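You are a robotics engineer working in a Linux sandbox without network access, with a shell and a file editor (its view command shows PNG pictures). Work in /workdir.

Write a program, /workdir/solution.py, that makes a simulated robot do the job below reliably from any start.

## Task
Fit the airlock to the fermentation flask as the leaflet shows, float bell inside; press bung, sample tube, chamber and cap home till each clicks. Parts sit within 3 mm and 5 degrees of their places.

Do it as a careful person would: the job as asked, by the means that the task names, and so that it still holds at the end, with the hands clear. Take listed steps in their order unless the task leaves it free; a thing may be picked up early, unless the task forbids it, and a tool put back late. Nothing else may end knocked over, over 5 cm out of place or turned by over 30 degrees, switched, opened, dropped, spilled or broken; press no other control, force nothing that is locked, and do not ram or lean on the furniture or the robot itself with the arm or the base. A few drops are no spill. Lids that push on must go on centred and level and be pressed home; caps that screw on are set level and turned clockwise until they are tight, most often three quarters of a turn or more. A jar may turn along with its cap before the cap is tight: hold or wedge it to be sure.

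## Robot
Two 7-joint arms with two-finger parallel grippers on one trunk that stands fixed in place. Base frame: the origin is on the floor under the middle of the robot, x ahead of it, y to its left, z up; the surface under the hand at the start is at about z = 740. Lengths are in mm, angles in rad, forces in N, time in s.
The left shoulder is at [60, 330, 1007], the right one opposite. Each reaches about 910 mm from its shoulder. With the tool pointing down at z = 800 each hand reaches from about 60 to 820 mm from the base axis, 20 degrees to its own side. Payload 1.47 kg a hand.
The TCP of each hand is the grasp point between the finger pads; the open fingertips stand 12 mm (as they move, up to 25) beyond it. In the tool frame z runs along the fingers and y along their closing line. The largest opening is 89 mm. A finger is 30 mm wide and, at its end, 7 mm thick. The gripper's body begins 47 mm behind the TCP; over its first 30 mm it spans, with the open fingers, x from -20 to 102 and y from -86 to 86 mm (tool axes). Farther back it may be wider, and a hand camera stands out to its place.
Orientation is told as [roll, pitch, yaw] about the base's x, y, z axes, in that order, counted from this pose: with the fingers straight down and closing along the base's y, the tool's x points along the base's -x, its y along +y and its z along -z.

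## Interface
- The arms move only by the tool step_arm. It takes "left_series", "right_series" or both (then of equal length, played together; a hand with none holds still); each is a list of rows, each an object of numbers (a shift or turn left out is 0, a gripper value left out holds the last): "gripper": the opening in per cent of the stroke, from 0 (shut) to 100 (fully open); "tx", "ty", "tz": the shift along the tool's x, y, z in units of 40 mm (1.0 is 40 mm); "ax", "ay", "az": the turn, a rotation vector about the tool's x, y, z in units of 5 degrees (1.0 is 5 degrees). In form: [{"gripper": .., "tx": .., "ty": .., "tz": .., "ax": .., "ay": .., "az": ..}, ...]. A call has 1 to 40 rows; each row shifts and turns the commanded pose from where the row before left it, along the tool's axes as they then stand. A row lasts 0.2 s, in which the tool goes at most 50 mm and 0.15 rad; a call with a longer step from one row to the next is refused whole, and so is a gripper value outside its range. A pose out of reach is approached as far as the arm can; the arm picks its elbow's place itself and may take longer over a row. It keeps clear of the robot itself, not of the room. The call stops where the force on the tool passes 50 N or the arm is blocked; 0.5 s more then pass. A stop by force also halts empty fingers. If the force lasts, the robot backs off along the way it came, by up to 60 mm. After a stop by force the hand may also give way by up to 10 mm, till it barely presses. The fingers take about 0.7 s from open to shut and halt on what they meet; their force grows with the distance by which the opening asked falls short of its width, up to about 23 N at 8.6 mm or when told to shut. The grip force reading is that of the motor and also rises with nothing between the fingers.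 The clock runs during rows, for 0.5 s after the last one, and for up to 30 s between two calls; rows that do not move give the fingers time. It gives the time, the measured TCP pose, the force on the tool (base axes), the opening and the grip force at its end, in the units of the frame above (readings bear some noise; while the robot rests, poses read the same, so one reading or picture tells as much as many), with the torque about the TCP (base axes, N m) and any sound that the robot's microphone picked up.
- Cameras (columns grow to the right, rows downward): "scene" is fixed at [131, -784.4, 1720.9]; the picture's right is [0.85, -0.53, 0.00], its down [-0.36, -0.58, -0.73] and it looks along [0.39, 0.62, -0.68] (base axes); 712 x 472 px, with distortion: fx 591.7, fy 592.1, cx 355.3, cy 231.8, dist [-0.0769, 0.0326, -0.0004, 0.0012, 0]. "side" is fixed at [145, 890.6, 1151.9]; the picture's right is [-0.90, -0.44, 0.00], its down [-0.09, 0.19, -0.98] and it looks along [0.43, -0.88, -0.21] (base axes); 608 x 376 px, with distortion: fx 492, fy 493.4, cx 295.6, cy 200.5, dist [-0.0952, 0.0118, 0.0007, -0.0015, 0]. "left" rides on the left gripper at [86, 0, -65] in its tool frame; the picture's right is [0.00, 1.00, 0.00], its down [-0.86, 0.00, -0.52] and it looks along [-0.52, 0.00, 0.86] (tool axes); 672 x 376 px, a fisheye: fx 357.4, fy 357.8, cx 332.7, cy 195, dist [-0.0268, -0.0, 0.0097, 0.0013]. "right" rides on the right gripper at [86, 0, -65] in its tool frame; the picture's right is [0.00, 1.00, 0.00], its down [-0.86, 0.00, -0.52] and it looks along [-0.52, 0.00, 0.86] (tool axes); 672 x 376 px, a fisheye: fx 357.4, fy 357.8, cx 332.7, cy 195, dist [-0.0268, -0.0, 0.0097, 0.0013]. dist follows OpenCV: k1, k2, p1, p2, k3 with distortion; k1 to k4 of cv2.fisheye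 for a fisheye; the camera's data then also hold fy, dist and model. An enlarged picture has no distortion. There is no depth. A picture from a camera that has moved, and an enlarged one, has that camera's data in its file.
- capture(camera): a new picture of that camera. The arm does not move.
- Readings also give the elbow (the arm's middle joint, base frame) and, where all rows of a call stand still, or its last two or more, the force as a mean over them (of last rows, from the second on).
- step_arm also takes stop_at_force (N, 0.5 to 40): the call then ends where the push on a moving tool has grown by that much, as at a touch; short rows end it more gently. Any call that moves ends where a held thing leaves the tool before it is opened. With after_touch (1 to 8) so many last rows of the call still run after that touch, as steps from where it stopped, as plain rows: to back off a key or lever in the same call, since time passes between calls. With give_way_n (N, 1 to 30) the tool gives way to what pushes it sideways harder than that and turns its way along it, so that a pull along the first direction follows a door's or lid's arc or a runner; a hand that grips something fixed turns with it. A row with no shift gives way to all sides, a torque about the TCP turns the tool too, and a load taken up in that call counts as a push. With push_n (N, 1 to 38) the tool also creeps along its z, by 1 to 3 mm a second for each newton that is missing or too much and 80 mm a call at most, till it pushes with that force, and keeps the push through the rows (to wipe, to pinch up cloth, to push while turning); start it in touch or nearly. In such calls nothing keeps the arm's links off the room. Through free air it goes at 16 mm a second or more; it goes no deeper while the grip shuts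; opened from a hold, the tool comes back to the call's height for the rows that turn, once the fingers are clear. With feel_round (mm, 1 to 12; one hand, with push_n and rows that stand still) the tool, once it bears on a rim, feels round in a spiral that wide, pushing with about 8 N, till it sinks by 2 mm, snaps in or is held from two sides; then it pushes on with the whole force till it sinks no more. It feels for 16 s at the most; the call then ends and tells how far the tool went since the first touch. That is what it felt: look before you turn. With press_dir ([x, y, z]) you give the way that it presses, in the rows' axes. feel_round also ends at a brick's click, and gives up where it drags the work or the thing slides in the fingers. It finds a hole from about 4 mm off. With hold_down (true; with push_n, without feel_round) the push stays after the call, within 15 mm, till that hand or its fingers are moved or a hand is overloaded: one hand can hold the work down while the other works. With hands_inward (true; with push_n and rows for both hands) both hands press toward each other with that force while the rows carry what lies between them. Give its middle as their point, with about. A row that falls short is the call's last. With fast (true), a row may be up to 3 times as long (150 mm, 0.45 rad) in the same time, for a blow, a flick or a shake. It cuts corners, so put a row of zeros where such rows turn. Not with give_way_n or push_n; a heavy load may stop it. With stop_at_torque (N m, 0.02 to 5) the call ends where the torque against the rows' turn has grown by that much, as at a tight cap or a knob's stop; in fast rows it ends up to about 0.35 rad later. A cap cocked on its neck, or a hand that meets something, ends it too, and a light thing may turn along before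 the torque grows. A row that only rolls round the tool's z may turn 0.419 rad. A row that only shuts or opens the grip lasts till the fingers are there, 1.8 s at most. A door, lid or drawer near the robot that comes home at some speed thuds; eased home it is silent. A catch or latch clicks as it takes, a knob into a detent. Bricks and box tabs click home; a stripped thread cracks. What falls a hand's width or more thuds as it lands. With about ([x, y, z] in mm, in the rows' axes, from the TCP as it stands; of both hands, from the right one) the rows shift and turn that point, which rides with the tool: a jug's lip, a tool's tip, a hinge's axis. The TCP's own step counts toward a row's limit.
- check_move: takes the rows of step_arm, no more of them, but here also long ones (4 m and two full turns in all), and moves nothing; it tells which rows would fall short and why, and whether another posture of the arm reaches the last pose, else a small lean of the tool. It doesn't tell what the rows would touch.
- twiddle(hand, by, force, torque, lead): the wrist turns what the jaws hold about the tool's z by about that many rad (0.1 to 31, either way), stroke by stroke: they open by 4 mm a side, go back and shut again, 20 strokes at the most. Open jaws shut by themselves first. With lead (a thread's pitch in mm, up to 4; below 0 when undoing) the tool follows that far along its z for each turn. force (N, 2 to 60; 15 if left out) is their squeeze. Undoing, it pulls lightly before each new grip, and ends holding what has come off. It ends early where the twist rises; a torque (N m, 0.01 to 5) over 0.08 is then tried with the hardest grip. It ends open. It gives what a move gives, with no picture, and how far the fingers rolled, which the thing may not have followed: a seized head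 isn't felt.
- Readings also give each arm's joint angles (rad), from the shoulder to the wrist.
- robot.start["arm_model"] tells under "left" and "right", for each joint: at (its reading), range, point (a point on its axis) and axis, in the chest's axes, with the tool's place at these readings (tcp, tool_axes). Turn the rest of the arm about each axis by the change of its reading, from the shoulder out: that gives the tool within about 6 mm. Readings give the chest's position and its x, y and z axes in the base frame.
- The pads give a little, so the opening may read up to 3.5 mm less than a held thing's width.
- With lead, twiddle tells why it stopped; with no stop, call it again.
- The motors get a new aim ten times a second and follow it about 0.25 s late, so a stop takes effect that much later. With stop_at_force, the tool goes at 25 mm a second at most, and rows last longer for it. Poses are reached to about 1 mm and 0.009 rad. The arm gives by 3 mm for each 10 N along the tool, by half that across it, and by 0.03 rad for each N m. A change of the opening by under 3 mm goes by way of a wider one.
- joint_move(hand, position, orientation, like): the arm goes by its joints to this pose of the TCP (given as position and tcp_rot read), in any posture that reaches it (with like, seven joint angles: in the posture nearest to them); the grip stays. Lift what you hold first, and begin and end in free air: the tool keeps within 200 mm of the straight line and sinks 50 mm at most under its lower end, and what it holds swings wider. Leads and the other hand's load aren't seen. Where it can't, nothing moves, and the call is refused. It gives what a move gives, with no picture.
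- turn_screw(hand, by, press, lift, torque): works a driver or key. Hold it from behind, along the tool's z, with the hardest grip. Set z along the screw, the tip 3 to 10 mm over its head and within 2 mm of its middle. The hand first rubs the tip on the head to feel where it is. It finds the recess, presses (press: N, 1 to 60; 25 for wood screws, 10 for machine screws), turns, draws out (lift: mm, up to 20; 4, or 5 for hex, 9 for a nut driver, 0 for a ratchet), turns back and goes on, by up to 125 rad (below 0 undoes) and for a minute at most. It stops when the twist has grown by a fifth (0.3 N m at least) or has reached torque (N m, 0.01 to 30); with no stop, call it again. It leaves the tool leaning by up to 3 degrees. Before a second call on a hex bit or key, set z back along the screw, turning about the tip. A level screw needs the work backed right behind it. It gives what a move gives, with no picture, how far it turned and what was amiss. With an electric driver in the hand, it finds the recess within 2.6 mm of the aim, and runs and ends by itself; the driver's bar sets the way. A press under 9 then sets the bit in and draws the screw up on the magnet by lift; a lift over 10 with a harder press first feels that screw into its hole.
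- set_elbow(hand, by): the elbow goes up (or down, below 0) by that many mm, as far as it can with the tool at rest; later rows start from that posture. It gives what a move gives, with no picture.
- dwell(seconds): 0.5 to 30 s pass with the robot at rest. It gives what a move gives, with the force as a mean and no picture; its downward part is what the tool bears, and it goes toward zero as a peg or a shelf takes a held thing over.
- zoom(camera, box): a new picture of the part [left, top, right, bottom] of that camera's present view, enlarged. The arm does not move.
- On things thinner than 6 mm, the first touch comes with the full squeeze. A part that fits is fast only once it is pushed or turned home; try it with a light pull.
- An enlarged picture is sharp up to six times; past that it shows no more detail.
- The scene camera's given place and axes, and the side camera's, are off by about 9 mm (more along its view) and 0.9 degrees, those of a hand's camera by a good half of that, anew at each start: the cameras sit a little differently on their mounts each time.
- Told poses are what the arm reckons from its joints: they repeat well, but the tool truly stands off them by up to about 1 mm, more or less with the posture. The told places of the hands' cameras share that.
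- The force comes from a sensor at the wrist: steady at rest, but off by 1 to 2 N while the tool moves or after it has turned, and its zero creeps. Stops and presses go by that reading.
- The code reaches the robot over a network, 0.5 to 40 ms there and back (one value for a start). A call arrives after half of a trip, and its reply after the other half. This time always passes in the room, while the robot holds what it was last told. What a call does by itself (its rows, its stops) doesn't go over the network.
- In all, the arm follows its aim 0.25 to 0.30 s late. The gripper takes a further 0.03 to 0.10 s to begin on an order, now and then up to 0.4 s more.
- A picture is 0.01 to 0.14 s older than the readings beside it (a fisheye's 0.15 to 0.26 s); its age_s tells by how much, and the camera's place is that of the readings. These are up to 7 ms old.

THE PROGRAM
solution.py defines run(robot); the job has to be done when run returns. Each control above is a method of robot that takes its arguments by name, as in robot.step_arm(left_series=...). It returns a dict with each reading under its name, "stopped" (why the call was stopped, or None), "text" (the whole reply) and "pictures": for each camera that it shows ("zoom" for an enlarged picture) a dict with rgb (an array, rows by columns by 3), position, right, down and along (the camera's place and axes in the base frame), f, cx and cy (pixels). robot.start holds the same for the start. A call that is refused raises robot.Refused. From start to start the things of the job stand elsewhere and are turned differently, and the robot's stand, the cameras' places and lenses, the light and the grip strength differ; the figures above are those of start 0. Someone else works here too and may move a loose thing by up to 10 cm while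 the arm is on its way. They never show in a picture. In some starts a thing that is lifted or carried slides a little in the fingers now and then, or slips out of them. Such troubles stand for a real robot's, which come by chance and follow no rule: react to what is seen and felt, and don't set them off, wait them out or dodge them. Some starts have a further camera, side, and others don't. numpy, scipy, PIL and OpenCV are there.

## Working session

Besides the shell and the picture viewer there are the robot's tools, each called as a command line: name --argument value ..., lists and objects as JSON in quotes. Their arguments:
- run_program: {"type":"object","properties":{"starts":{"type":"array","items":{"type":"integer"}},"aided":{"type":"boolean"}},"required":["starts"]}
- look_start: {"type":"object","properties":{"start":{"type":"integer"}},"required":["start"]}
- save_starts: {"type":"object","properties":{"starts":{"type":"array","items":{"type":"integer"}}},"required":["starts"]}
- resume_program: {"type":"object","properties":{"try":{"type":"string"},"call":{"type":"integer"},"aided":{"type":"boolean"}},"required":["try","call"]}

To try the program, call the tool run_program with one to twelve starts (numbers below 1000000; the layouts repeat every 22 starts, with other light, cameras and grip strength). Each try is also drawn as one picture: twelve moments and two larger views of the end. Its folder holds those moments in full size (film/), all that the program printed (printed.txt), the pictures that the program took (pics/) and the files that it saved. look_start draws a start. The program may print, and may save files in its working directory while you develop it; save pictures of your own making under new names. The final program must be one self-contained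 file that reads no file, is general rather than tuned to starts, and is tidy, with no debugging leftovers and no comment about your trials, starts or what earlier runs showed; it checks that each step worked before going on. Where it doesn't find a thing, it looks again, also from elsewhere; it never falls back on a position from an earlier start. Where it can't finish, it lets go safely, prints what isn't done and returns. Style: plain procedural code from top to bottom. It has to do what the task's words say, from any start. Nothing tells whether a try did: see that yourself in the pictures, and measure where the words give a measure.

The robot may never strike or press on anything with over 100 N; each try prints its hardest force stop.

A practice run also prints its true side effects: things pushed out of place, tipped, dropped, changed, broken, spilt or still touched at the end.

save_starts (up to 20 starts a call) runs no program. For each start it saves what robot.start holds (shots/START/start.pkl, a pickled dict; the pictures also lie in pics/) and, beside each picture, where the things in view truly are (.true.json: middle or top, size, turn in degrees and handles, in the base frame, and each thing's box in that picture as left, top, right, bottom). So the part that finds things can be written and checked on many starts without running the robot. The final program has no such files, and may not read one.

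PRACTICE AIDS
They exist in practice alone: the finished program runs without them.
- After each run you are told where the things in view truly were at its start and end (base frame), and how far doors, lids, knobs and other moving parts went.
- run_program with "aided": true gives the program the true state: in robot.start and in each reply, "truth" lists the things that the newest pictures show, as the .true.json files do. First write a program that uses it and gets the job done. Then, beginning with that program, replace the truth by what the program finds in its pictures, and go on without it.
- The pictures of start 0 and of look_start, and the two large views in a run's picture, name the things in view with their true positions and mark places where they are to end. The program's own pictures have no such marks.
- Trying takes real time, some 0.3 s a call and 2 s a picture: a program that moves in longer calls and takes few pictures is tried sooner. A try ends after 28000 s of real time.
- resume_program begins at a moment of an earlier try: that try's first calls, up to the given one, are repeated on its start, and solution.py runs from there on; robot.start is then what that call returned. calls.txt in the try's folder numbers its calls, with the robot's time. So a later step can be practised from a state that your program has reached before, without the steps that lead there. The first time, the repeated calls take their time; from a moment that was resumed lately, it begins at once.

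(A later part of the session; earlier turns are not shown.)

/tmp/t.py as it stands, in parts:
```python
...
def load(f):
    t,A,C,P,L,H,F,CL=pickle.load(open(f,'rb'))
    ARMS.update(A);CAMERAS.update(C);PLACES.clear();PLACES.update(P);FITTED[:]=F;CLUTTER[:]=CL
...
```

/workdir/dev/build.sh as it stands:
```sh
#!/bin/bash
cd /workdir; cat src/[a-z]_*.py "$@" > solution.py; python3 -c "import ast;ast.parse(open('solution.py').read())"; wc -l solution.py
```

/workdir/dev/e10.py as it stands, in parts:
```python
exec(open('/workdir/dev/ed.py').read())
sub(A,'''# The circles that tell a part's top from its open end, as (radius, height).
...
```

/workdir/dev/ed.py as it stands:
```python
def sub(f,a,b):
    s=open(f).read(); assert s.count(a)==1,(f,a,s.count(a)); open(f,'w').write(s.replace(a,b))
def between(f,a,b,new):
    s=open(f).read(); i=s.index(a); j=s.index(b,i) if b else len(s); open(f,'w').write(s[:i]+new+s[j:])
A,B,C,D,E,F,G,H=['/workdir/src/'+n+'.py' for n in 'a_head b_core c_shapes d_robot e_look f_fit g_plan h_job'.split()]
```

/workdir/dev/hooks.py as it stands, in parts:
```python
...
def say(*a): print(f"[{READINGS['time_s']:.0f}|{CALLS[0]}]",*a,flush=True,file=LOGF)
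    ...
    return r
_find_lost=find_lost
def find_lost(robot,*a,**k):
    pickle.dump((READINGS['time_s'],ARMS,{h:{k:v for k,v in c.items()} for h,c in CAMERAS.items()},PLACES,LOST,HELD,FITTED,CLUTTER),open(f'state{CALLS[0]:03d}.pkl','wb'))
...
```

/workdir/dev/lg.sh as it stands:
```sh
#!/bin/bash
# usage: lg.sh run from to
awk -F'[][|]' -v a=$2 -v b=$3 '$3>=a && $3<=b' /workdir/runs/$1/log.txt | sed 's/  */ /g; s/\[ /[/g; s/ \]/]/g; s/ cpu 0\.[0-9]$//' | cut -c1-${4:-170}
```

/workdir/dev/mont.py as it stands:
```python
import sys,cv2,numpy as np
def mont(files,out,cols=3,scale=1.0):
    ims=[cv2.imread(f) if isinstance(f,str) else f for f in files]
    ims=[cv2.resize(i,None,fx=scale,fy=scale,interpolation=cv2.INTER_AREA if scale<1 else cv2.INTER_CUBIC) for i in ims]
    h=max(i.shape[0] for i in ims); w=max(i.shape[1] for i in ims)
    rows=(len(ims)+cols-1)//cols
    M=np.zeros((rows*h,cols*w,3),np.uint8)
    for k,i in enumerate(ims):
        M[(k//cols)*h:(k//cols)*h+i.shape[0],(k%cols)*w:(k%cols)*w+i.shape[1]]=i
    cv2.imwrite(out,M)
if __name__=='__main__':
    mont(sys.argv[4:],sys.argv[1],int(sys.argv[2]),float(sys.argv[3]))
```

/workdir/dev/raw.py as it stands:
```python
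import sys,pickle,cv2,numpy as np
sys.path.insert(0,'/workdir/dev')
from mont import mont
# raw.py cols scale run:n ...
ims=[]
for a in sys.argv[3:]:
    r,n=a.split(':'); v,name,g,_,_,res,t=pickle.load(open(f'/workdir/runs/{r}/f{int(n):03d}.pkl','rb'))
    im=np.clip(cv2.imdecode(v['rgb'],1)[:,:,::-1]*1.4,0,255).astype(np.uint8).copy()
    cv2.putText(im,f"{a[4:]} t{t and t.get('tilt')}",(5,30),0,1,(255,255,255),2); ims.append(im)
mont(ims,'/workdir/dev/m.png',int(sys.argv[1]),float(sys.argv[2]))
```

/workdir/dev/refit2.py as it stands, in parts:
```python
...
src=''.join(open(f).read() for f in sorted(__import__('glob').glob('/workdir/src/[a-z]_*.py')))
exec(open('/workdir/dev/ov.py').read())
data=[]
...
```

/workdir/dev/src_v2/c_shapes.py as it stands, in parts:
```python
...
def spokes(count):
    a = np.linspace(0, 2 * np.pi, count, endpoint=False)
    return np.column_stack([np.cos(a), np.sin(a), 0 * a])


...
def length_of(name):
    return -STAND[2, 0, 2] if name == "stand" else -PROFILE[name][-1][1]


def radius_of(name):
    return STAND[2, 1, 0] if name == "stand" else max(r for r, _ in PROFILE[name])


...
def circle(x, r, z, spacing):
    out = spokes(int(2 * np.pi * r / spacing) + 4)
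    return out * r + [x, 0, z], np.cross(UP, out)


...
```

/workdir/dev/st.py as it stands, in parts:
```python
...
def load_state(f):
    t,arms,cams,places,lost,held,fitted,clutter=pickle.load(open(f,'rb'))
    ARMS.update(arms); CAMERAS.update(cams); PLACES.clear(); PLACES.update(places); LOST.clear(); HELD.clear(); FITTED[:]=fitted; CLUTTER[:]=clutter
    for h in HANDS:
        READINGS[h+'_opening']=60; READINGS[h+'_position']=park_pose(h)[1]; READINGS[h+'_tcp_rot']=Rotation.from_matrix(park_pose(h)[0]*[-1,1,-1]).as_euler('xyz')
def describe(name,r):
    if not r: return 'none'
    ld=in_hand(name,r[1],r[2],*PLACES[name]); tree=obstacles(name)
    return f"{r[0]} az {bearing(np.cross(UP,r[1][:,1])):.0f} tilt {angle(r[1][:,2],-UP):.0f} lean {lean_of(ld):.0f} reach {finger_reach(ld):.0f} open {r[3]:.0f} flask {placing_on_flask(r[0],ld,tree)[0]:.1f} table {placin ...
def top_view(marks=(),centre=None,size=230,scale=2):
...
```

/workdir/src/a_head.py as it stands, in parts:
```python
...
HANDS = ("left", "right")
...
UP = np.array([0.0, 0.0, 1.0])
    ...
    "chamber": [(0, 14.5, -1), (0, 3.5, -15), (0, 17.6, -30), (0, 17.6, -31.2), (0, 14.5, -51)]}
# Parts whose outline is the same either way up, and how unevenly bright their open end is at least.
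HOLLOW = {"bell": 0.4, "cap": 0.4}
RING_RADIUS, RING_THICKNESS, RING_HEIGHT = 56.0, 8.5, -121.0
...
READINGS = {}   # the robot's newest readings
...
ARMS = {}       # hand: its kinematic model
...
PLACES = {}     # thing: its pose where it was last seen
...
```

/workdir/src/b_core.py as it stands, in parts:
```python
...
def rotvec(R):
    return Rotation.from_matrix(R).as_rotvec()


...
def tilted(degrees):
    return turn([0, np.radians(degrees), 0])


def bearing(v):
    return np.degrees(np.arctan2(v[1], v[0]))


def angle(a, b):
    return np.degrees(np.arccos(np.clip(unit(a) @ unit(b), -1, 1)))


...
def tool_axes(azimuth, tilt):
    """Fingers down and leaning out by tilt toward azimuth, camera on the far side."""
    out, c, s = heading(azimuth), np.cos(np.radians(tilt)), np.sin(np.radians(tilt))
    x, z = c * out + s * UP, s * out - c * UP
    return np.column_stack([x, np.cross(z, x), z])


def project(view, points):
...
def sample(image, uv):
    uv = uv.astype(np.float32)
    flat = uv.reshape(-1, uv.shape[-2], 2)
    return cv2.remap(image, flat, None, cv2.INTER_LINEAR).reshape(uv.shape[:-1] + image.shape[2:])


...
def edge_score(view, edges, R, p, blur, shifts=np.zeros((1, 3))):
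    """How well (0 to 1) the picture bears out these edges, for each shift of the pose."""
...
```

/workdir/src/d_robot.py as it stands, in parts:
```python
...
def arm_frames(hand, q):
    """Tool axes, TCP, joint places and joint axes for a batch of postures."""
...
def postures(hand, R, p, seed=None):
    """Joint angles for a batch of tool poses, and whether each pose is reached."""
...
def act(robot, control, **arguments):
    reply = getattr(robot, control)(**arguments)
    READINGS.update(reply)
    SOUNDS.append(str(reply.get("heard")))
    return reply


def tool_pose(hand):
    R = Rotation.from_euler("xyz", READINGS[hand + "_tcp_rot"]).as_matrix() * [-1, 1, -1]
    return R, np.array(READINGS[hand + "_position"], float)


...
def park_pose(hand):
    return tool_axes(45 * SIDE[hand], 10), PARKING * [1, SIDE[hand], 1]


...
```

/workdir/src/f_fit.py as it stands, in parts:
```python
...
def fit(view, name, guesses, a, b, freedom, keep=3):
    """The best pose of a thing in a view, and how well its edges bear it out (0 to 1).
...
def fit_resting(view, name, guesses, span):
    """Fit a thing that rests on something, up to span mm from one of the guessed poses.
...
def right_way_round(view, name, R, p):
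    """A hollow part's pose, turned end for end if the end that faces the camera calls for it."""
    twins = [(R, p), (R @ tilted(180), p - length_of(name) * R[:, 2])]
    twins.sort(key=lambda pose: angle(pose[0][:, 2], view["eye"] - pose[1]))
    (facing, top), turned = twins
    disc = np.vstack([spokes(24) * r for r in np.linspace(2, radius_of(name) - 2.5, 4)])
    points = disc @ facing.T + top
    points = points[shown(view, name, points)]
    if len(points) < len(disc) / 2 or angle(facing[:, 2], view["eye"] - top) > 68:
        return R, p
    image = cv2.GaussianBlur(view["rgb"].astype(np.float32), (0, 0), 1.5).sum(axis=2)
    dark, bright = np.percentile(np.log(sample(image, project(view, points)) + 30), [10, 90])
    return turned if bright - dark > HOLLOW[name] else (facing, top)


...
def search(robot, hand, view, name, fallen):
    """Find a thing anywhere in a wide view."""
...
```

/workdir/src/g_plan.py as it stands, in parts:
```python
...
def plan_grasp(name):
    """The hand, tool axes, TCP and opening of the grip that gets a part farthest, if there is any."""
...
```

```bash
cd /workdir && for r in 1:292 2:264 5:253 5:366 10:385 11:279; do s=${r%:*}; c=${r#*:}; n=$(dev/lg.sh 024_start$s $c $c | grep -o "fit[0-9]*" | head -1 | tr -d 'fit'); echo -n "024_start$s:$n "; done > /tmp/a; python3 dev/raw.py 3 0.9 $(cat /tmp/a)
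```

```text
(no output)
```

View /workdir/dev/m.png

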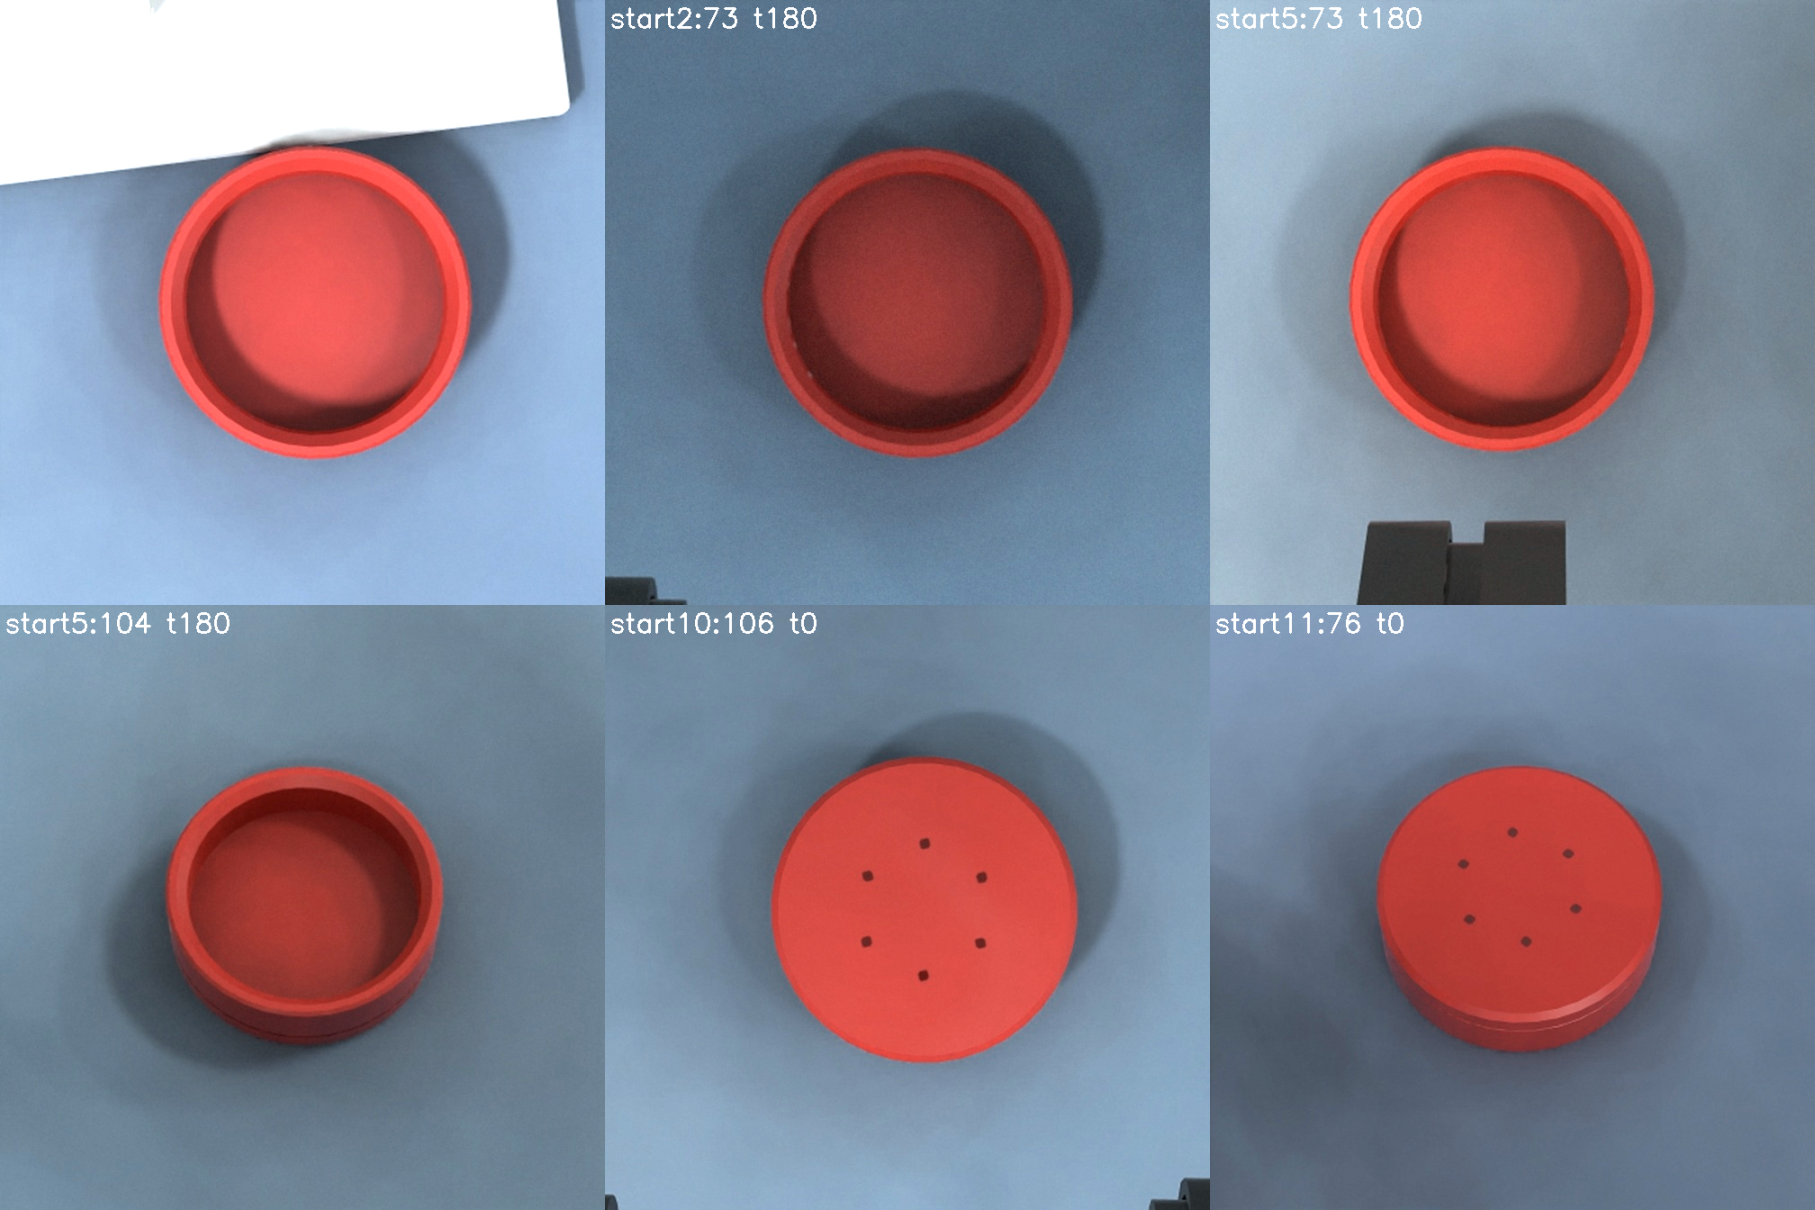

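```bash
cd /workdir && cat dev/ov.py | head -20; cat > /tmp/ends.py <<'E'
exec(open('/workdir/dev/ov.py').read())
import glob,re,pickle
for log in sorted(glob.glob('/workdir/runs/02[34]_*/log.txt')):
    last=None
    for l in open(log):
        m=re.search(r' fit(\d+) ',l)
        if m: last=int(m.group(1))
        if 'ENDS' in l:
            v,name,g,_,_,(R,p,sh),t=pickle.load(open(log.replace('log.txt',f'f{last:03d}.pkl'),'rb'))
            v['rgb']=cv2.imdecode(v['rgb'],1)
            R,p,sh=fit_resting(v,name,[(R,p)],3)
            tw=[(R,p),(R@tilted(180),p-length_of(name)*R[:,2])]; tw.sort(key=lambda q: angle(q[0][:,2],v['eye']-q[1])); F,top=tw[0]
            rs={'cap':np.arange(16.5,18.6,.25),'bell':np.arange(7.5,9.6,.25)}[name]
            es=[edge_score(v,circle(0,r,0,1),F,top,1.3)[0] for r in rs]
            im=np.log(cv2.GaussianBlur(v['rgb'].astype(np.float32),(0,0),1.5).sum(2)+30)
            rad=radius_of(name)
            prof=[np.median(sample(im,project(v,spokes(48)*r@F.T+top))-sample(im,project(v,spokes(48)*(rad-0.8)@F.T+top))) for r in rad*np.array([0.1,.4,.6,.7,.78])]
            print(log.split('/')[3][4:],name,re.search(r'spread \S+ view angle \d+',l).group(0),t['tilt'],np.round(np.array(es)*100).astype(int),np.round(np.array(prof)*100).astype(int))
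E
python3 /tmp/ends.py | sort -k2,2 -k4,4n
```

```text
import sys,pickle,glob,time
sys.path.insert(0,'/workdir/dev')
from mont import mont
exec(''.join(open(f).read() for f in sorted(glob.glob('/workdir/src/[a-z]_*.py'))))
np.set_printoptions(precision=2,suppress=True,linewidth=170)
def draw(view,name,R,p,im=None,col=(0,255,255),gain=1.4,count=90):
    if im is None: im=np.clip(view['rgb'][:,:,::-1]*gain,0,255).astype(np.uint8).copy()
    P,T=outline(name,view,R,p,count)
    for u,v in project(view,P@R.T+p): cv2.circle(im,(int(u*8),int(v*8)),8,col,-1,cv2.LINE_AA,3)
    return im
start11 bell spread 0.01 view angle 3 0 [ 9 10  7 11  9 10 10 46 67] [6 5 5 5 5]
start1 bell spread 0.03 view angle 1 0 [10  9 10 14 13 12 18 40 69] [7 7 7 7 6]
start4 bell spread 0.03 view angle 1 0 [10  9 11  9 11 12 19 52 68] [10  9  8  8  8]
start2 bell spread 0.04 view angle 1 0 [10 13 15 13 14  9 16 39 52] [4 4 3 2 2]
start5 bell spread 0.04 view angle 3 0 [ 8  8  8  9  5 10 20 49 68] [8 8 8 8 8]
start10 bell spread 0.05 view angle 1 0 [ 8  7  7  8 10  7 18 41 60] [7 7 6 6 6]
start8 bell spread 0.05 view angle 1 0 [ 6  8  7  9  9  9 19 44 74] [7 7 7 8 8]
start18 bell spread 0.08 view angle 1 0 [ 9  6  8  7 10 12 13 37 58] [1 0 1 1 1]
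start11 bell spread 0.09 view angle 47 89 [18 25 31 39 45 45 43 44 41] [ 1  1  1  1 -1]
start4 bell spread 0.09 view angle 46 90 [17 14 13 20 37 54 71 84 87] [-4 -4 -3 -3 -3]
start9 bell spread 0.10 view angle 46 89 [20 28 33 36 42 47 51 49 38] [6 3 2 1 1]
start10 bell spread 0.11 view angle 46 89 [12 12 19 21 32 50 69 81 86] [2 1 1 1 1]
start1 bell spread 0.12 view angle 46 89 [15 19 15 19 31 49 69 83 87] [-9 -9 -9 -7 -7]
start5 bell spread 0.12 view angle 59 89 [15 14 21 30 45 59 76 87 88] [ -9 -10 -10 -10 -10]
start10 bell spread 0.42 view angle 47 89 [37 39 43 59 76 77 73 71 77] [-21 -28 -33 -14 -15]
start8 bell spread 0.44 view angle 60 89 [61 62 62 61 61 64 57 58 61] [-11   3  -2  -6  -6]
start8 bell spread 0.45 view angle 60 89 [42 46 50 61 81 81 76 77 82] [-26 -31 -21 -18 -13]
start10 bell spread 0.70 view angle 47 89 [50 50 51 52 49 62 73 75 78] [-63 -59 -43  -9  -5]
start1 bell spread 0.89 view angle 47 89 [41 38 40 44 53 69 74 70 70] [-23 -28 -39 -16 -16]
start2 bell spread 1.28 view angle 48 89 [44 42 48 63 78 78 76 76 80] [-49 -39 -33 -16 -13]
start21 cap spread 0.03 view angle 1 0 [ 8  8  7 11  9 10 10  8  6] [ 8  7 10 10 10]
start8 cap spread 0.03 view angle 1 0 [8 7 6 5 7 6 8 7 6] [13 12 13 12 12]
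start7 cap spread 0.05 view angle 1 0 [7 8 8 5 7 7 7 8 6] [ 9  7  9  9 10]
start11 cap spread 0.07 view angle 26 0 [9 8 6 9 9 7 8 8 9] [-1 -2  0  0  0]
start4 cap spread 0.07 view angle 1 0 [ 9 10 11  9 10  9 10  9 12] [8 8 8 7 8]
start10 cap spread 0.08 view angle 0 0 [ 7  9  9  6  8 10  8  8  9] [7 4 7 7 8]
start18 cap spread 0.08 view angle 2 0 [ 8 11  9 10 10  9 10  8 12] [ 9  6 10 10 10]
start2 cap spread 0.26 view angle 2 180 [32 43 64 78 84 87 75 24 13] [ -3 -10 -27 -34 -55]
start5 cap spread 0.31 view angle 2 180 [40 54 67 78 86 90 80 19 15] [ -6 -10 -24 -36 -44]
start1 cap spread 0.33 view angle 0 180 [42 51 77 85 83 90 81 22 12] [ -5 -10 -20 -29 -49]
start5 cap spread 0.38 view angle 26 180 [29 42 53 61 69 77 64 45 32] [-12 -19 -30 -50 -58]
```

```bash
cd /workdir && python3 - <<'E'
exec(open('dev/ed.py').read())
sub(A,"""# Parts whose outline is the same either way up, and how unevenly bright their open end is at least.
HOLLOW = {"bell": 0.4, "cap": 0.4}""","""# Parts whose outline is the same either way up, and the inner radius of their open end.
HOLLOW = {"bell": 8.6, "cap": 17.6}""")
sub(F,'''"""A hollow part's pose, turned end for end if the end that faces the camera calls for it."""''','''"""A hollow part's pose, the right way round: its open end shows shadows and an inner rim."""''')
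sub(F,"""    return turned if bright - dark > HOLLOW[name] else (facing, top)
""","""    rim = edge_score(view, circle(0, HOLLOW[name], 0, 1), facing, top, 1.3)[0]
    return turned if bright - dark > 0.18 and rim > 0.35 else (facing, top)
""")
s=open('dev/hooks.py').read()
s=s.replace("_find_lost=find_lost\n","""_sweep=sweep
def sweep(robot,hand,corners):
    _sweep(robot,hand,corners)
    q=np.array(READINGS[hand+'_joint angles']); R,p=[a[0] for a in arm_frames(hand,corners[-1][None])[:2]]
    if np.abs(q-corners[-1]).max()>0.5 or np.linalg.norm(p-tool_pose(hand)[1])>8:
        say('   SWEEP',hand,'from',np.round(corners[0],1),'to',np.round(corners[-1],1),'is',q,'aim',p,'miss',tool_pose(hand)[1]-p,f'{np.degrees(np.linalg.norm(rotvec(R@tool_pose(hand)[0].T))):.0f}')
_settle=settle
def settle(robot,hand,R,p,within=0.6):
    try: _settle(robot,hand,R,p,within)
    except Trouble:
        say('   UNREACHED',hand,p,'miss',tool_pose(hand)[1]-p,'q',np.array(READINGS[hand+'_joint angles']),'model',postures(hand,R[None],p[None]),f'tilt {angle(R[:,2],-UP):.0f} az {bearing(np.cross(UP,R[:,1])):.0f}'); raise
_find_lost=find_lost
""",1)
open('dev/hooks.py','w').write(s)
E
dev/lg.sh 024_start11 155 250 170 | grep -v "fit[0-9]* \|rest\|top \[\|ENDS"; echo; dev/lg.sh 024_start10 205 330 170 | grep -v "fit[0-9]* \|rest\|top \[\|ENDS"
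```

```text
[222|161] plan_grasp ['bell'] -> right az -97 tilt 30 lean 60 reach 27 open 39 cpu 2.2
[244|169] tcp [693.9 -75.3 791.3] miss [0.8 0.5 -0.6] F [0.1 -0.4 0.] q [0.6 0.9 -0.6 1.4 1.1 1. 1.3]
[245|171] tcp [694. -64.1 769.3] miss [-0.4 0.1 0.2] F [0.2 0. 0.3] q [0.6 1. -0.5 1.4 1.1 1. 1.3]
[246|173] tcp [695.1 -63.4 770.1] miss [0.6 -0. -0.3] F [0.6 0.2 0.] q [0.6 1. -0.5 1.4 1.1 1. 1.3]
[254|180] pick_up ['bell', 'right'] -> cpu 1.3
[269|185] lay_down ['right'] ->
[279|191] plan_grasp ['bell'] -> right az 37 tilt 0 lean -0 reach 10 open 39
[291|199] tcp [432.4 -121.6 815.9] miss [0.9 0. 0.9] F [0.2 -0.2 0.2] q [2.2 -1. -1.6 2.3 -1.2 1.2 0.7]
[293|201] tcp [431.2 -121.2 790.1] miss [-0.3 0.7 0.2] F [0.2 -0.1 -0.2] q [2.3 -1. -1.7 2.3 -1.2 1.2 0.7]
[294|203] tcp [431.2 -122.7 790.4] miss [-0.2 -1.1 0.4] F [-0.1 0.1 -0.1] q [2.3 -1. -1.7 2.3 -1.2 1.2 0.7]
[302|210] pick_up ['bell', 'right'] -> cpu 1.3
[307|212] SHORT ['right hand out of reach, approached as far as the arm can: row 2 (row 2: joint 1 at its end (1 is at the shoulder); short by 7.0 mm and 0.0 rad)']
[307|212] TROUBLE in line_up the arm does not reach its aim
[311|215] SHORT ['right hand out of reach, approached as far as the arm can: row 2 (row 2: joint 1 at its end (1 is at the shoulder); short by 8.0 mm and 0.0 rad)']
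[311|215] TROUBLE in line_up the arm does not reach its aim
[317|218] SHORT ['right hand out of reach, approached as far as the arm can: row 1 (row 1: joint 1 at its end (1 is at the shoulder); short by 5.0 mm and 0.0 rad)']
[317|218] TROUBLE in line_up the arm does not reach its aim
[325|221] SHORT ['right hand out of reach, approached as far as the arm can: row 2 (row 2: joint 1 at its end (1 is at the shoulder); short by 13.0 mm and 0.0 rad)']
[325|221] TROUBLE in line_up the arm does not reach its aim
[327|223] SHORT ['right hand out of reach, approached as far as the arm can: row 8 (row 8: joint 1 at its end (1 is at the shoulder); short by 3.0 mm and 0.105 rad)']
[329|224] TROUBLE in line_up the arm does not reach its aim
[346|237] line_up ['right'] -> cpu 1.0
[355|246] insert ['right'] ->
[355|246] assemble ['bell'] -> cpu 11.4
[357|247] plan_grasp ['cap'] -> right az 76 tilt 10 lean 10 reach 12 open 60 cpu 1.2

[324|212] plan_grasp ['bell'] -> right az -38 tilt 60 lean 150 reach 38 open 30 cpu 3.2
[341|218] tcp [722.7 -4.1 776.9] miss [0.1 0.6 -0.7] F [0.1 0. 0.1] q [0.6 1.2 0.1 1. -1.4 1.2 2.1]
[343|220] tcp [740.3 -18.7 767.2] miss [-0.2 -0.6 0.7] F [0. 0.1 0.1] q [0.6 1.2 0.1 1. -1.4 1.1 2.1]
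[344|222] tcp [740. -18.6 765.8] miss [0.1 0.2 -0.4] F [0.1 -0.1 0.] q [0.6 1.2 0.1 1. -1.4 1.1 2.1]
[349|227] pick_up ['bell', 'right'] ->
[360|232] lay_down ['right'] ->
[372|240] plan_grasp ['bell'] -> right az -60 tilt 19 lean 70 reach 27 open 39 cpu 3.6
[386|245] TROUBLE in pick_up the elbow has swung too far
[389|246] plan_grasp ['bell'] -> right az -60 tilt 19 lean 70 reach 27 open 39 cpu 4.9
[403|251] TROUBLE in pick_up the elbow has swung too far
[407|252] plan_grasp ['bell'] -> left az -61 tilt 30 lean 60 reach 29 open 39 cpu 6.2
[434|261] tcp [479. 70.9 795.5] miss [-0.6 -0.8 0.1] F [0.2 -0.2 -0.2] q [0.1 0.9 0.7 1.5 -0.5 1.5 -0.2]
[436|263] tcp [471.4 79.3 773.9] miss [0.6 -0.5 -0.1] F [0.3 -0.1 0.4] q [0. 0.9 0.7 1.6 -0.5 1.5 -0.2]
[437|265] tcp [470.7 80.2 773.8] miss [-0.1 0.3 0.1] F [-0.4 0.1 -0.6] q [0. 0.9 0.7 1.6 -0.5 1.5 -0.2]
[440|268] pick_up ['bell', 'left'] -> cpu 1.4
[446|269] TROUBLE in lay_down the elbow has swung too far
[461|273] STOP stopped in row 7 (left hand): the held thing left the tool; the commanded pose i [0.2 -0.2 0.5] [0.5 -0.8 0.1]
[461|273] TROUBLE in lay_down stopped in row 7 (left hand): the held thing left the tool; the commanded pose is now the measured one
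[472|280] plan_grasp ['bell'] -> left az 52 tilt 60 lean -30 reach 21 open 39 cpu 2.7
[488|288] tcp [420.3 -47.1 779.2] miss [0.6 1.3 -0.1] F [-0.3 -0.3 0.2] q [0.9 0.9 0.3 1.6 -1.1 1.6 2.6]
[490|290] tcp [432.8 -30.6 765.8] miss [-0. 0.3 -0.3] F [0.5 0.8 -0.3] q [0.9 0.9 0.3 1.6 -1.1 1.5 2.6]
[491|292] tcp [433.1 -32.1 766.1] miss [0.4 -0.7 -0.1] F [-0.4 -0.1 0.2] q [0.9 0.9 0.3 1.6 -1.1 1.5 2.6]
[499|299] pick_up ['bell', 'left'] -> cpu 1.5
[513|304] lay_down ['left'] ->
[522|311] plan_grasp ['bell'] -> right az 40 tilt 0 lean -0 reach 10 open 39
[544|321] tcp [549.7 120.7 815.8] miss [-0.5 0.3 -0.1] F [-0.3 0. -0.1] q [0.3 1. 0.7 1.2 -0.7 1.2 0.4]
[546|323] tcp [549.6 119.6 789.5] miss [0.5 -0.4 0.1] F [0. 0. 0.] q [0.3 1. 0.7 1.2 -0.7 1.1 0.4]
[547|325] tcp [550.4 120. 789.] miss [-0.2 0.5 -0.4] F [-0.1 0. -0.2] q [0.3 1. 0.7 1.2 -0.7 1.2 0.4]
```

```bash
cd /workdir && cat > /tmp/t_elbow.py <<'E'

def run(robot):
    np.set_printoptions(precision=2,suppress=True,linewidth=200)
    READINGS.update(robot.start)
    def show(tag):
        print(tag,READINGS['time_s'],np.array(READINGS['right_joint angles']),READINGS['right_elbow'],READINGS['right_position'],READINGS['right_tcp_rot'],READINGS['right_opening'])
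    show('before')
    for by in (40,300,300):
        r=act(robot,'set_elbow',hand='right',by=by); show(by); print(r['text'][:300].split('time_s')[0], r['stopped'])
E
dev/build.sh /tmp/t_elbow.py
```

```text
1618 solution.py
```

resume_program --try "024_start11" --call 210 --aided true

```text
start 11: the program ran to its end; ended at 306 s after 3 calls; force stops 0; side effects: lock bell is still touched; picture: runs/025_start11/film.png
truly, at the start (base frame, mm): fermentation flask middle [468.0, 97.0, 822.0], turned -133.0 degrees; float bell middle [590.0, -29.0, 757.0], turned -98.0 degrees; silicone bung middle [437.0, -111.0, 756.0], turned 54.0 degrees; sample tube middle [596.0, -147.0, 825.0], turned -103.0 degrees; airlock chamber middle [581.0, -215.0, 909.0], turned -103.0 degrees; airlock cap middle [632.0, 30.0, 746.0], turned -106.0 degrees; tube stand middle [589.0, -181.0, 807.0], turned -103.0 degrees
truly, at the end (base frame, mm): fermentation flask middle [468.0, 97.0, 822.0], turned -133.0 degrees; float bell middle [432.0, -121.0, 806.0], turned 8.0 degrees; silicone bung middle [468.0, 97.0, 905.0], turned 56.0 degrees; sample tube middle [461.0, 87.0, 871.0], turned -85.0 degrees; airlock chamber middle [473.0, 105.0, 955.0], turned -53.0 degrees; airlock cap middle [632.0, 30.0, 746.0], turned -106.0 degrees; tube stand middle [589.0, -181.0, 807.0], turned -103.0 degrees; gas sachet middle [525.0, 480.0, 792.0], turned -90.0 degrees; culture dish middle [515.0, 610.0, 747.0], turned -75.0 degrees; clamp nut middle [490.0, 715.0, 748.0], turned 0.0 degrees
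before 302.0 [ 2.22 -1.01 -1.54  2.28 -1.1   1.25  0.64] [251.0, -496.1, 1164.0] [432.4, -121.2, 839.8] [0.0, -0.007, -2.494] 20.6
40 303.1 [ 2.21 -0.85 -1.58  2.29 -0.99  1.12  0.57] [234.1, -476.0, 1199.0] [431.9, -121.1, 839.7] [-0.002, -0.007, -2.494] 20.6
 None
300 304.9 [ 2.79 -0.09 -2.27  2.37 -0.12  0.72 -0.05] [131.0, -314.0, 1295.8] [431.9, -121.3, 839.9] [0.006, -0.007, -2.492] 20.6
 None
300 305.8 [ 2.78 -0.1  -2.27  2.37 -0.12  0.72 -0.05] [132.1, -314.1, 1295.0] [431.8, -121.3, 839.6] [0.006, -0.009, -2.492] 20.6
 None
```

```bash
cd /workdir && sed -n 210,228p runs/024_start11/calls.txt | tr '\n' ';'; echo; grep -c joint_move runs/02[34]_*/calls.txt | tr '\n' ' '; dev/lg.sh 024_start11 210 228 170 | grep "top \["
```

```text
210 302.0 s zoom;211 305.6 s step_arm;212 306.6 s step_arm;213 309.9 s step_arm;214 311.1 s step_arm;215 316.4 s step_arm;216 317.2 s step_arm;217 323.9 s step_arm;218 324.9 s step_arm;219 327.2 s step_arm;220 329.0 s step_arm;221 330.4 s step_arm;222 333.3 s joint_move;223 336.7 s step_arm;224 338.5 s step_arm;225 338.6 s zoom;226 338.8 s zoom;227 339.9 s step_arm;228 339.9 s zoom;
runs/023_start0/calls.txt:4 runs/023_start16/calls.txt:3 runs/023_start17/calls.txt:4 runs/023_start18/calls.txt:6 runs/023_start20/calls.txt:4 runs/023_start21/calls.txt:6 runs/023_start3/calls.txt:5 runs/023_start7/calls.txt:5 runs/024_start1/calls.txt:6 runs/024_start10/calls.txt:6 runs/024_start11/calls.txt:4 runs/024_start2/calls.txt:6 runs/024_start4/calls.txt:5 runs/024_start5/calls.txt:8 runs/024_start8/calls.txt:6 runs/024_start9/calls.txt:5 
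```

```bash
cd /workdir && cat dev/st.py | head -30; ls runs/024_start11/state* | tr '\n' ' '; cat > /tmp/t_bo.py <<'E'

def run(robot):
    np.set_printoptions(precision=2,suppress=True,linewidth=200)
    s=pickle.load(open('/workdir/runs/024_start11/state213.pkl','rb')) if False else None
    READINGS.update(robot.start)
    print({k:v for k,v in READINGS.items() if k.startswith('right')})
    R,p=tool_pose('right')
    for hand in HANDS:
        try:
            r=robot.joint_move(hand='right',position=(p+[0,0,0]).tolist(),orientation=READINGS['right_tcp_rot'],like=[-0.8,0.5,0,1.5,0,1,0]); print(r['right_joint angles'])
        except robot.Refused as e: print(e)
E
dev/build.sh /tmp/t_bo.py
```

```text
exec(open('/workdir/dev/ov.py').read())
def load_state(f):
    t,arms,cams,places,lost,held,fitted,clutter=pickle.load(open(f,'rb'))
    ARMS.update(arms); CAMERAS.update(cams); PLACES.clear(); PLACES.update(places); LOST.clear(); HELD.clear(); FITTED[:]=fitted; CLUTTER[:]=clutter
    for h in HANDS:
        READINGS[h+'_opening']=60; READINGS[h+'_position']=park_pose(h)[1]; READINGS[h+'_tcp_rot']=Rotation.from_matrix(park_pose(h)[0]*[-1,1,-1]).as_euler('xyz')
def describe(name,r):
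    if not r: return 'none'
    ld=in_hand(name,r[1],r[2],*PLACES[name]); tree=obstacles(name)
    return f"{r[0]} az {bearing(np.cross(UP,r[1][:,1])):.0f} tilt {angle(r[1][:,2],-UP):.0f} lean {lean_of(ld):.0f} reach {finger_reach(ld):.0f} open {r[3]:.0f} flask {placing_on_flask(r[0],ld,tree)[0]:.1f} table {placing_on_table(r[0],ld,tree)[0]:.1f}"
def top_view(marks=(),centre=None,size=230,scale=2):
    im=np.full((2*size*scale,2*size*scale,3),255,np.uint8)
    c=np.array(centre)
    def px(P): return np.int32(np.column_stack([-(P[:,1]-c[1]),-(P[:,0]-c[0])])*scale+size*scale)
    for u in px(CLUTTER[0]): cv2.circle(im,u.tolist(),3,(200,200,200),-1)
    cols=dict(flask=(0,120,255),stand=(120,120,120),bung=(60,60,60),tube=(0,160,0),chamber=(255,120,0),bell=(0,200,200),cap=(0,0,220))
    for n,(R,p) in PLACES.items():
        for u in px(skin(n)@R.T+p): cv2.circle(im,u.tolist(),1,cols[n],-1)
    for P,r,col in marks:
        for u,rr in zip(px(P),np.broadcast_to(r,len(P))): cv2.circle(im,u.tolist(),int(rr*scale),col,1)
    return im
runs/024_start11/state029.pkl runs/024_start11/state031.pkl runs/024_start11/state069.pkl runs/024_start11/state105.pkl runs/024_start11/state135.pkl runs/024_start11/state154.pkl runs/024_start11/state186.pkl runs/024_start11/state213.pkl runs/024_start11/state216.pkl runs/024_start11/state219.pkl runs/024_start11/state222.pkl runs/024_start11/state226.pkl runs/024_start11/state247.pkl runs/024_start11/state271.pkl 1620 solution.py
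```

resume_program --try "024_start11" --call 212 --aided true

```text
start 11: the program ran to its end; ended at 307 s after 2 calls; force stops 0; side effects: lock bell is still touched; picture: runs/026_start11/film.png
truly, at the start (base frame, mm): fermentation flask middle [468.0, 97.0, 822.0], turned -133.0 degrees; float bell middle [590.0, -29.0, 757.0], turned -98.0 degrees; silicone bung middle [437.0, -111.0, 756.0], turned 54.0 degrees; sample tube middle [596.0, -147.0, 825.0], turned -103.0 degrees; airlock chamber middle [581.0, -215.0, 909.0], turned -103.0 degrees; airlock cap middle [632.0, 30.0, 746.0], turned -106.0 degrees; tube stand middle [589.0, -181.0, 807.0], turned -103.0 degrees
truly, at the end (base frame, mm): fermentation flask middle [468.0, 97.0, 822.0], turned -133.0 degrees; float bell middle [428.0, 58.0, 1103.0], turned 15.0 degrees; silicone bung middle [468.0, 97.0, 905.0], turned 56.0 degrees; sample tube middle [461.0, 87.0, 871.0], turned -85.0 degrees; airlock chamber middle [473.0, 105.0, 955.0], turned -53.0 degrees; airlock cap middle [632.0, 30.0, 746.0], turned -106.0 degrees; gas sachet middle [525.0, 480.0, 792.0], turned -90.0 degrees; tube stand middle [589.0, -181.0, 807.0], turned -103.0 degrees; culture dish middle [515.0, 610.0, 747.0], turned -75.0 degrees; clamp nut middle [490.0, 715.0, 748.0], turned 0.0 degrees
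{'right_position': [426.6, 57.9, 1136.9], 'right_tcp_rot': [0.005, 0.007, -2.361], 'right_wrist_force': [-0.4, 0.1, 0.4], 'right_torque': [-0.01, -0.04, 0.01], 'right_opening': 20.6, 'right_gripper_force': 28.0, 'right_joint angles': [3.056, -0.698, -1.562, 1.201, -0.742, 1.854, 0.464], 'right_elbow': [251.9, -294.0, 1232.0], 'right hand out of reach, approached as far as the arm can': 'row 2 (row 2: joint 1 at its end (1 is at the shoulder); short by 7.0 mm and 0.0 rad)', "right joints allow a turn about the tool's z of": [2.618, -3.491]}
it found no way there; nothing moved
it found no way there; nothing moved
```

```bash
cd /workdir && python3 - <<'E'
import glob,re,numpy as np
Q=[]
for log in sorted(glob.glob('runs/02[34]_*/log.txt')):
    prev=None
    for l in open(log):
        m=re.search(r'tcp \[(.*?)\].* q \[(.*)\]',l)
        if m:
            q=np.array(m.group(2).split(),float); p=np.array(m.group(1).split(),float)
            if prev is None or np.linalg.norm(p-prev)>70:
                Q.append(q)
                if abs(q[2])>1.0: print(log[5:17],l[:10],p,q)
            prev=p
Q=np.array(Q); print(len(Q),np.percentile(abs(Q[:,2]),[50,75,90,97]))
exec(open('dev/st.py').read())
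load_state('runs/024_start11/state213.pkl')
for h in HANDS:
    print(ARMS[h]['range'].T)
    R,p=park_pose(h); print(postures(h,R[None],p[None]))
for x,y,z,t in [(430,-120,790,0),(380,-127,765,0),(350,-330,765,0),(450,-330,765,0),(500,-330,765,0),(450,-330,1100,0),(550,-330,1100,0),(550,-330,1100,31),(700,-200,1150,31),(550,-200,1150,31),(420,-200,1150,31),(400,-690,1150,0),(340,-740,1100,0),(420,-640,1100,-15)]:
    R=tool_axes(0,t); print(x,y,z,t,postures('right',R[None],np.array([[x,y,z]],float)))
E
```

```text
024_start11/ [291|199]  [ 432.4 -121.6  815.9] [ 2.2 -1.  -1.6  2.3 -1.2  1.2  0.7]
102 [0.5 0.7 0.8 0.9]
[[-3.05 -2.02 -3.05  0.75 -3.05 -1.66 -3.05]
 [ 3.05  2.06  3.05  3.16  3.05  3.11  3.05]]
(array([[-0.74, -0.44, -0.  ,  1.99, -0.01,  1.42,  0.04]]), array([ True]))
[[-3.05 -2.02 -3.05  0.75 -3.05 -1.66 -3.05]
 [ 3.05  2.06  3.05  3.16  3.05  3.11  3.05]]
(array([[-0.74, -0.44, -0.  ,  1.99, -0.01,  1.42,  0.04]]), array([ True]))
430 -120 790 0 (array([[ 0.52,  0.17, -0.  ,  2.41,  0.  ,  0.56,  0.52]]), array([ True]))
380 -127 765 0 (array([[ 0.57,  0.13, -0.  ,  2.58,  0.  ,  0.43,  0.56]]), array([ True]))
350 -330 765 0 (array([[-0.  , -0.11, -0.  ,  2.89, -0.  ,  0.36, -0.  ]]), array([ True]))
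450 -330 765 0 (array([[-0.  ,  0.16, -0.  ,  2.54,  0.  ,  0.44, -0.  ]]), array([ True]))
500 -330 765 0 (array([[-0.  ,  0.28, -0.  ,  2.36,  0.  ,  0.5 , -0.  ]]), array([ True]))
450 -330 1100 0 (array([[-0.  , -0.29, -0.  ,  1.96, -0.  ,  1.47, -0.  ]]), array([ True]))
550 -330 1100 0 (array([[-0.  ,  0.05, -0.  ,  1.61, -0.  ,  1.49, -0.  ]]), array([ True]))
550 -330 1100 31 (array([[-0.  , -0.35, -0.  ,  2.23,  0.  ,  0.73, -0.  ]]), array([ True]))
700 -200 1150 31 (array([[ 0.24,  0.22, -0.  ,  1.45, -0.15,  0.94,  0.29]]), array([ True]))
550 -200 1150 31 (array([[ 0.32, -0.28, -0.  ,  2.01, -0.21,  0.9 ,  0.41]]), array([ True]))
420 -200 1150 31 (array([[ 0.47, -0.69,  0.  ,  2.31, -0.27,  1.05,  0.55]]), array([ True]))
400 -690 1150 0 (array([[-0.82,  0.11,  0.  ,  1.38, -0.  ,  1.65, -0.81]]), array([ True]))
340 -740 1100 0 (array([[-0.97,  0.07,  0.  ,  1.58, -0.  ,  1.49, -0.97]]), array([ True]))
420 -640 1100 -15 (array([[-0.63,  0.19, -0.  ,  1.41, -0.16,  1.76, -0.64]]), array([ True]))
```

```bash
cd /workdir && dev/lg.sh 024_start9 150 180 190 | grep -v "top \[\|rest\|ENDS" | head -30;  ls runs/024_start9/state* | tr '\n' ' '; cat > /tmp/a.py <<'E'
exec(open('/workdir/dev/st.py').read())
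load_state(sorted(glob.glob('/workdir/runs/024_start9/state*'))[-1])
print(PLACES['bell'])
cv2.imwrite('/workdir/dev/m.png',top_view(centre=PLACES['bell'][1],size=250,scale=1))
print(describe('bell',plan_grasp('bell')))
E
python3 /tmp/a.py; python3 dev/mont.py dev/m.png 2 1 dev/m.png $(ls runs/024_start9/pics/*left.png | tail -1)
```

```text
[198|152] fit47 bell 0.88 n264 [564.6 256. 825.1] d[-0.2 -0.2 0.4] tilt 0.3 err [-0.5 -1.1 -0.4] tilt 0
[198|152] pick_up ['bell', 'right'] -> cpu 1.1
[202|153] FORCED DROP bell [667. 217.6 866.7] lean 52
[203|154] HEARD thud
[221|161] fit48 bell 0.78 n314 [859.8 269.7 750.5] d[34.2 1.4 0.] tilt 90.0 err [-0.6 -1.9 0.5] tilt 89
[221|162] fit49 bell 0.79 n314 [859.5 269.6 750.5] d[-0.3 -0.1 0.] tilt 90.0 err [-1. -2. 0.5] tilt 89
[237|167] fit50 bell 0.77 n271 [860.5 272.1 750.6] d[1.1 2.5 0.1] tilt 90.1 err [0.1 0.3 0.6] tilt 89
[237|167] plan_grasp ['bell'] ->
[253|171] TROUBLE in push_clear the elbow has swung too far
[257|173] plan_grasp ['bell'] ->
[261|175] TROUBLE in push_clear the elbow has swung too far
[264|176] plan_grasp ['bell'] ->
[264|176] TROUBLE in push_clear no hand can get at the bell
[264|176] plan_grasp ['bell'] ->
[264|176] TROUBLE in push_clear no hand can get at the bell
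[264|176] plan_grasp ['bell'] ->
[264|176] TROUBLE in push_clear no hand can get at the bell
[264|176] plan_grasp ['bell'] ->
[264|176] TROUBLE in push_clear no hand can get at the bell
[264|176] plan_grasp ['bell'] ->
[264|176] TROUBLE in push_clear no hand can get at the bell
[264|176] plan_grasp ['bell'] ->
[264|176] TROUBLE in push_clear no hand can get at the bell
[264|176] plan_grasp ['bell'] ->
[264|176] TROUBLE in push_clear no hand can get at the bell
[264|176] plan_grasp ['bell'] ->
[264|176] TROUBLE in push_clear no hand can get at the bell
[264|176] plan_grasp ['bell'] ->
[264|176] TROUBLE in push_clear no hand can get at the bell
[264|176] TROUBLE in assemble the bell would not go in
runs/024_start9/state029.pkl runs/024_start9/state031.pkl runs/024_start9/state072.pkl runs/024_start9/state105.pkl runs/024_start9/state134.pkl runs/024_start9/state156.pkl runs/024_start9/state173.pkl runs/024_start9/state176.pkl (array([[ 0. , -0.1, -1. ],
       [ 0. ,  1. , -0.1],
       [ 1. ,  0. ,  0. ]]), array([825.71, 268.63, 750.55]))
none
```

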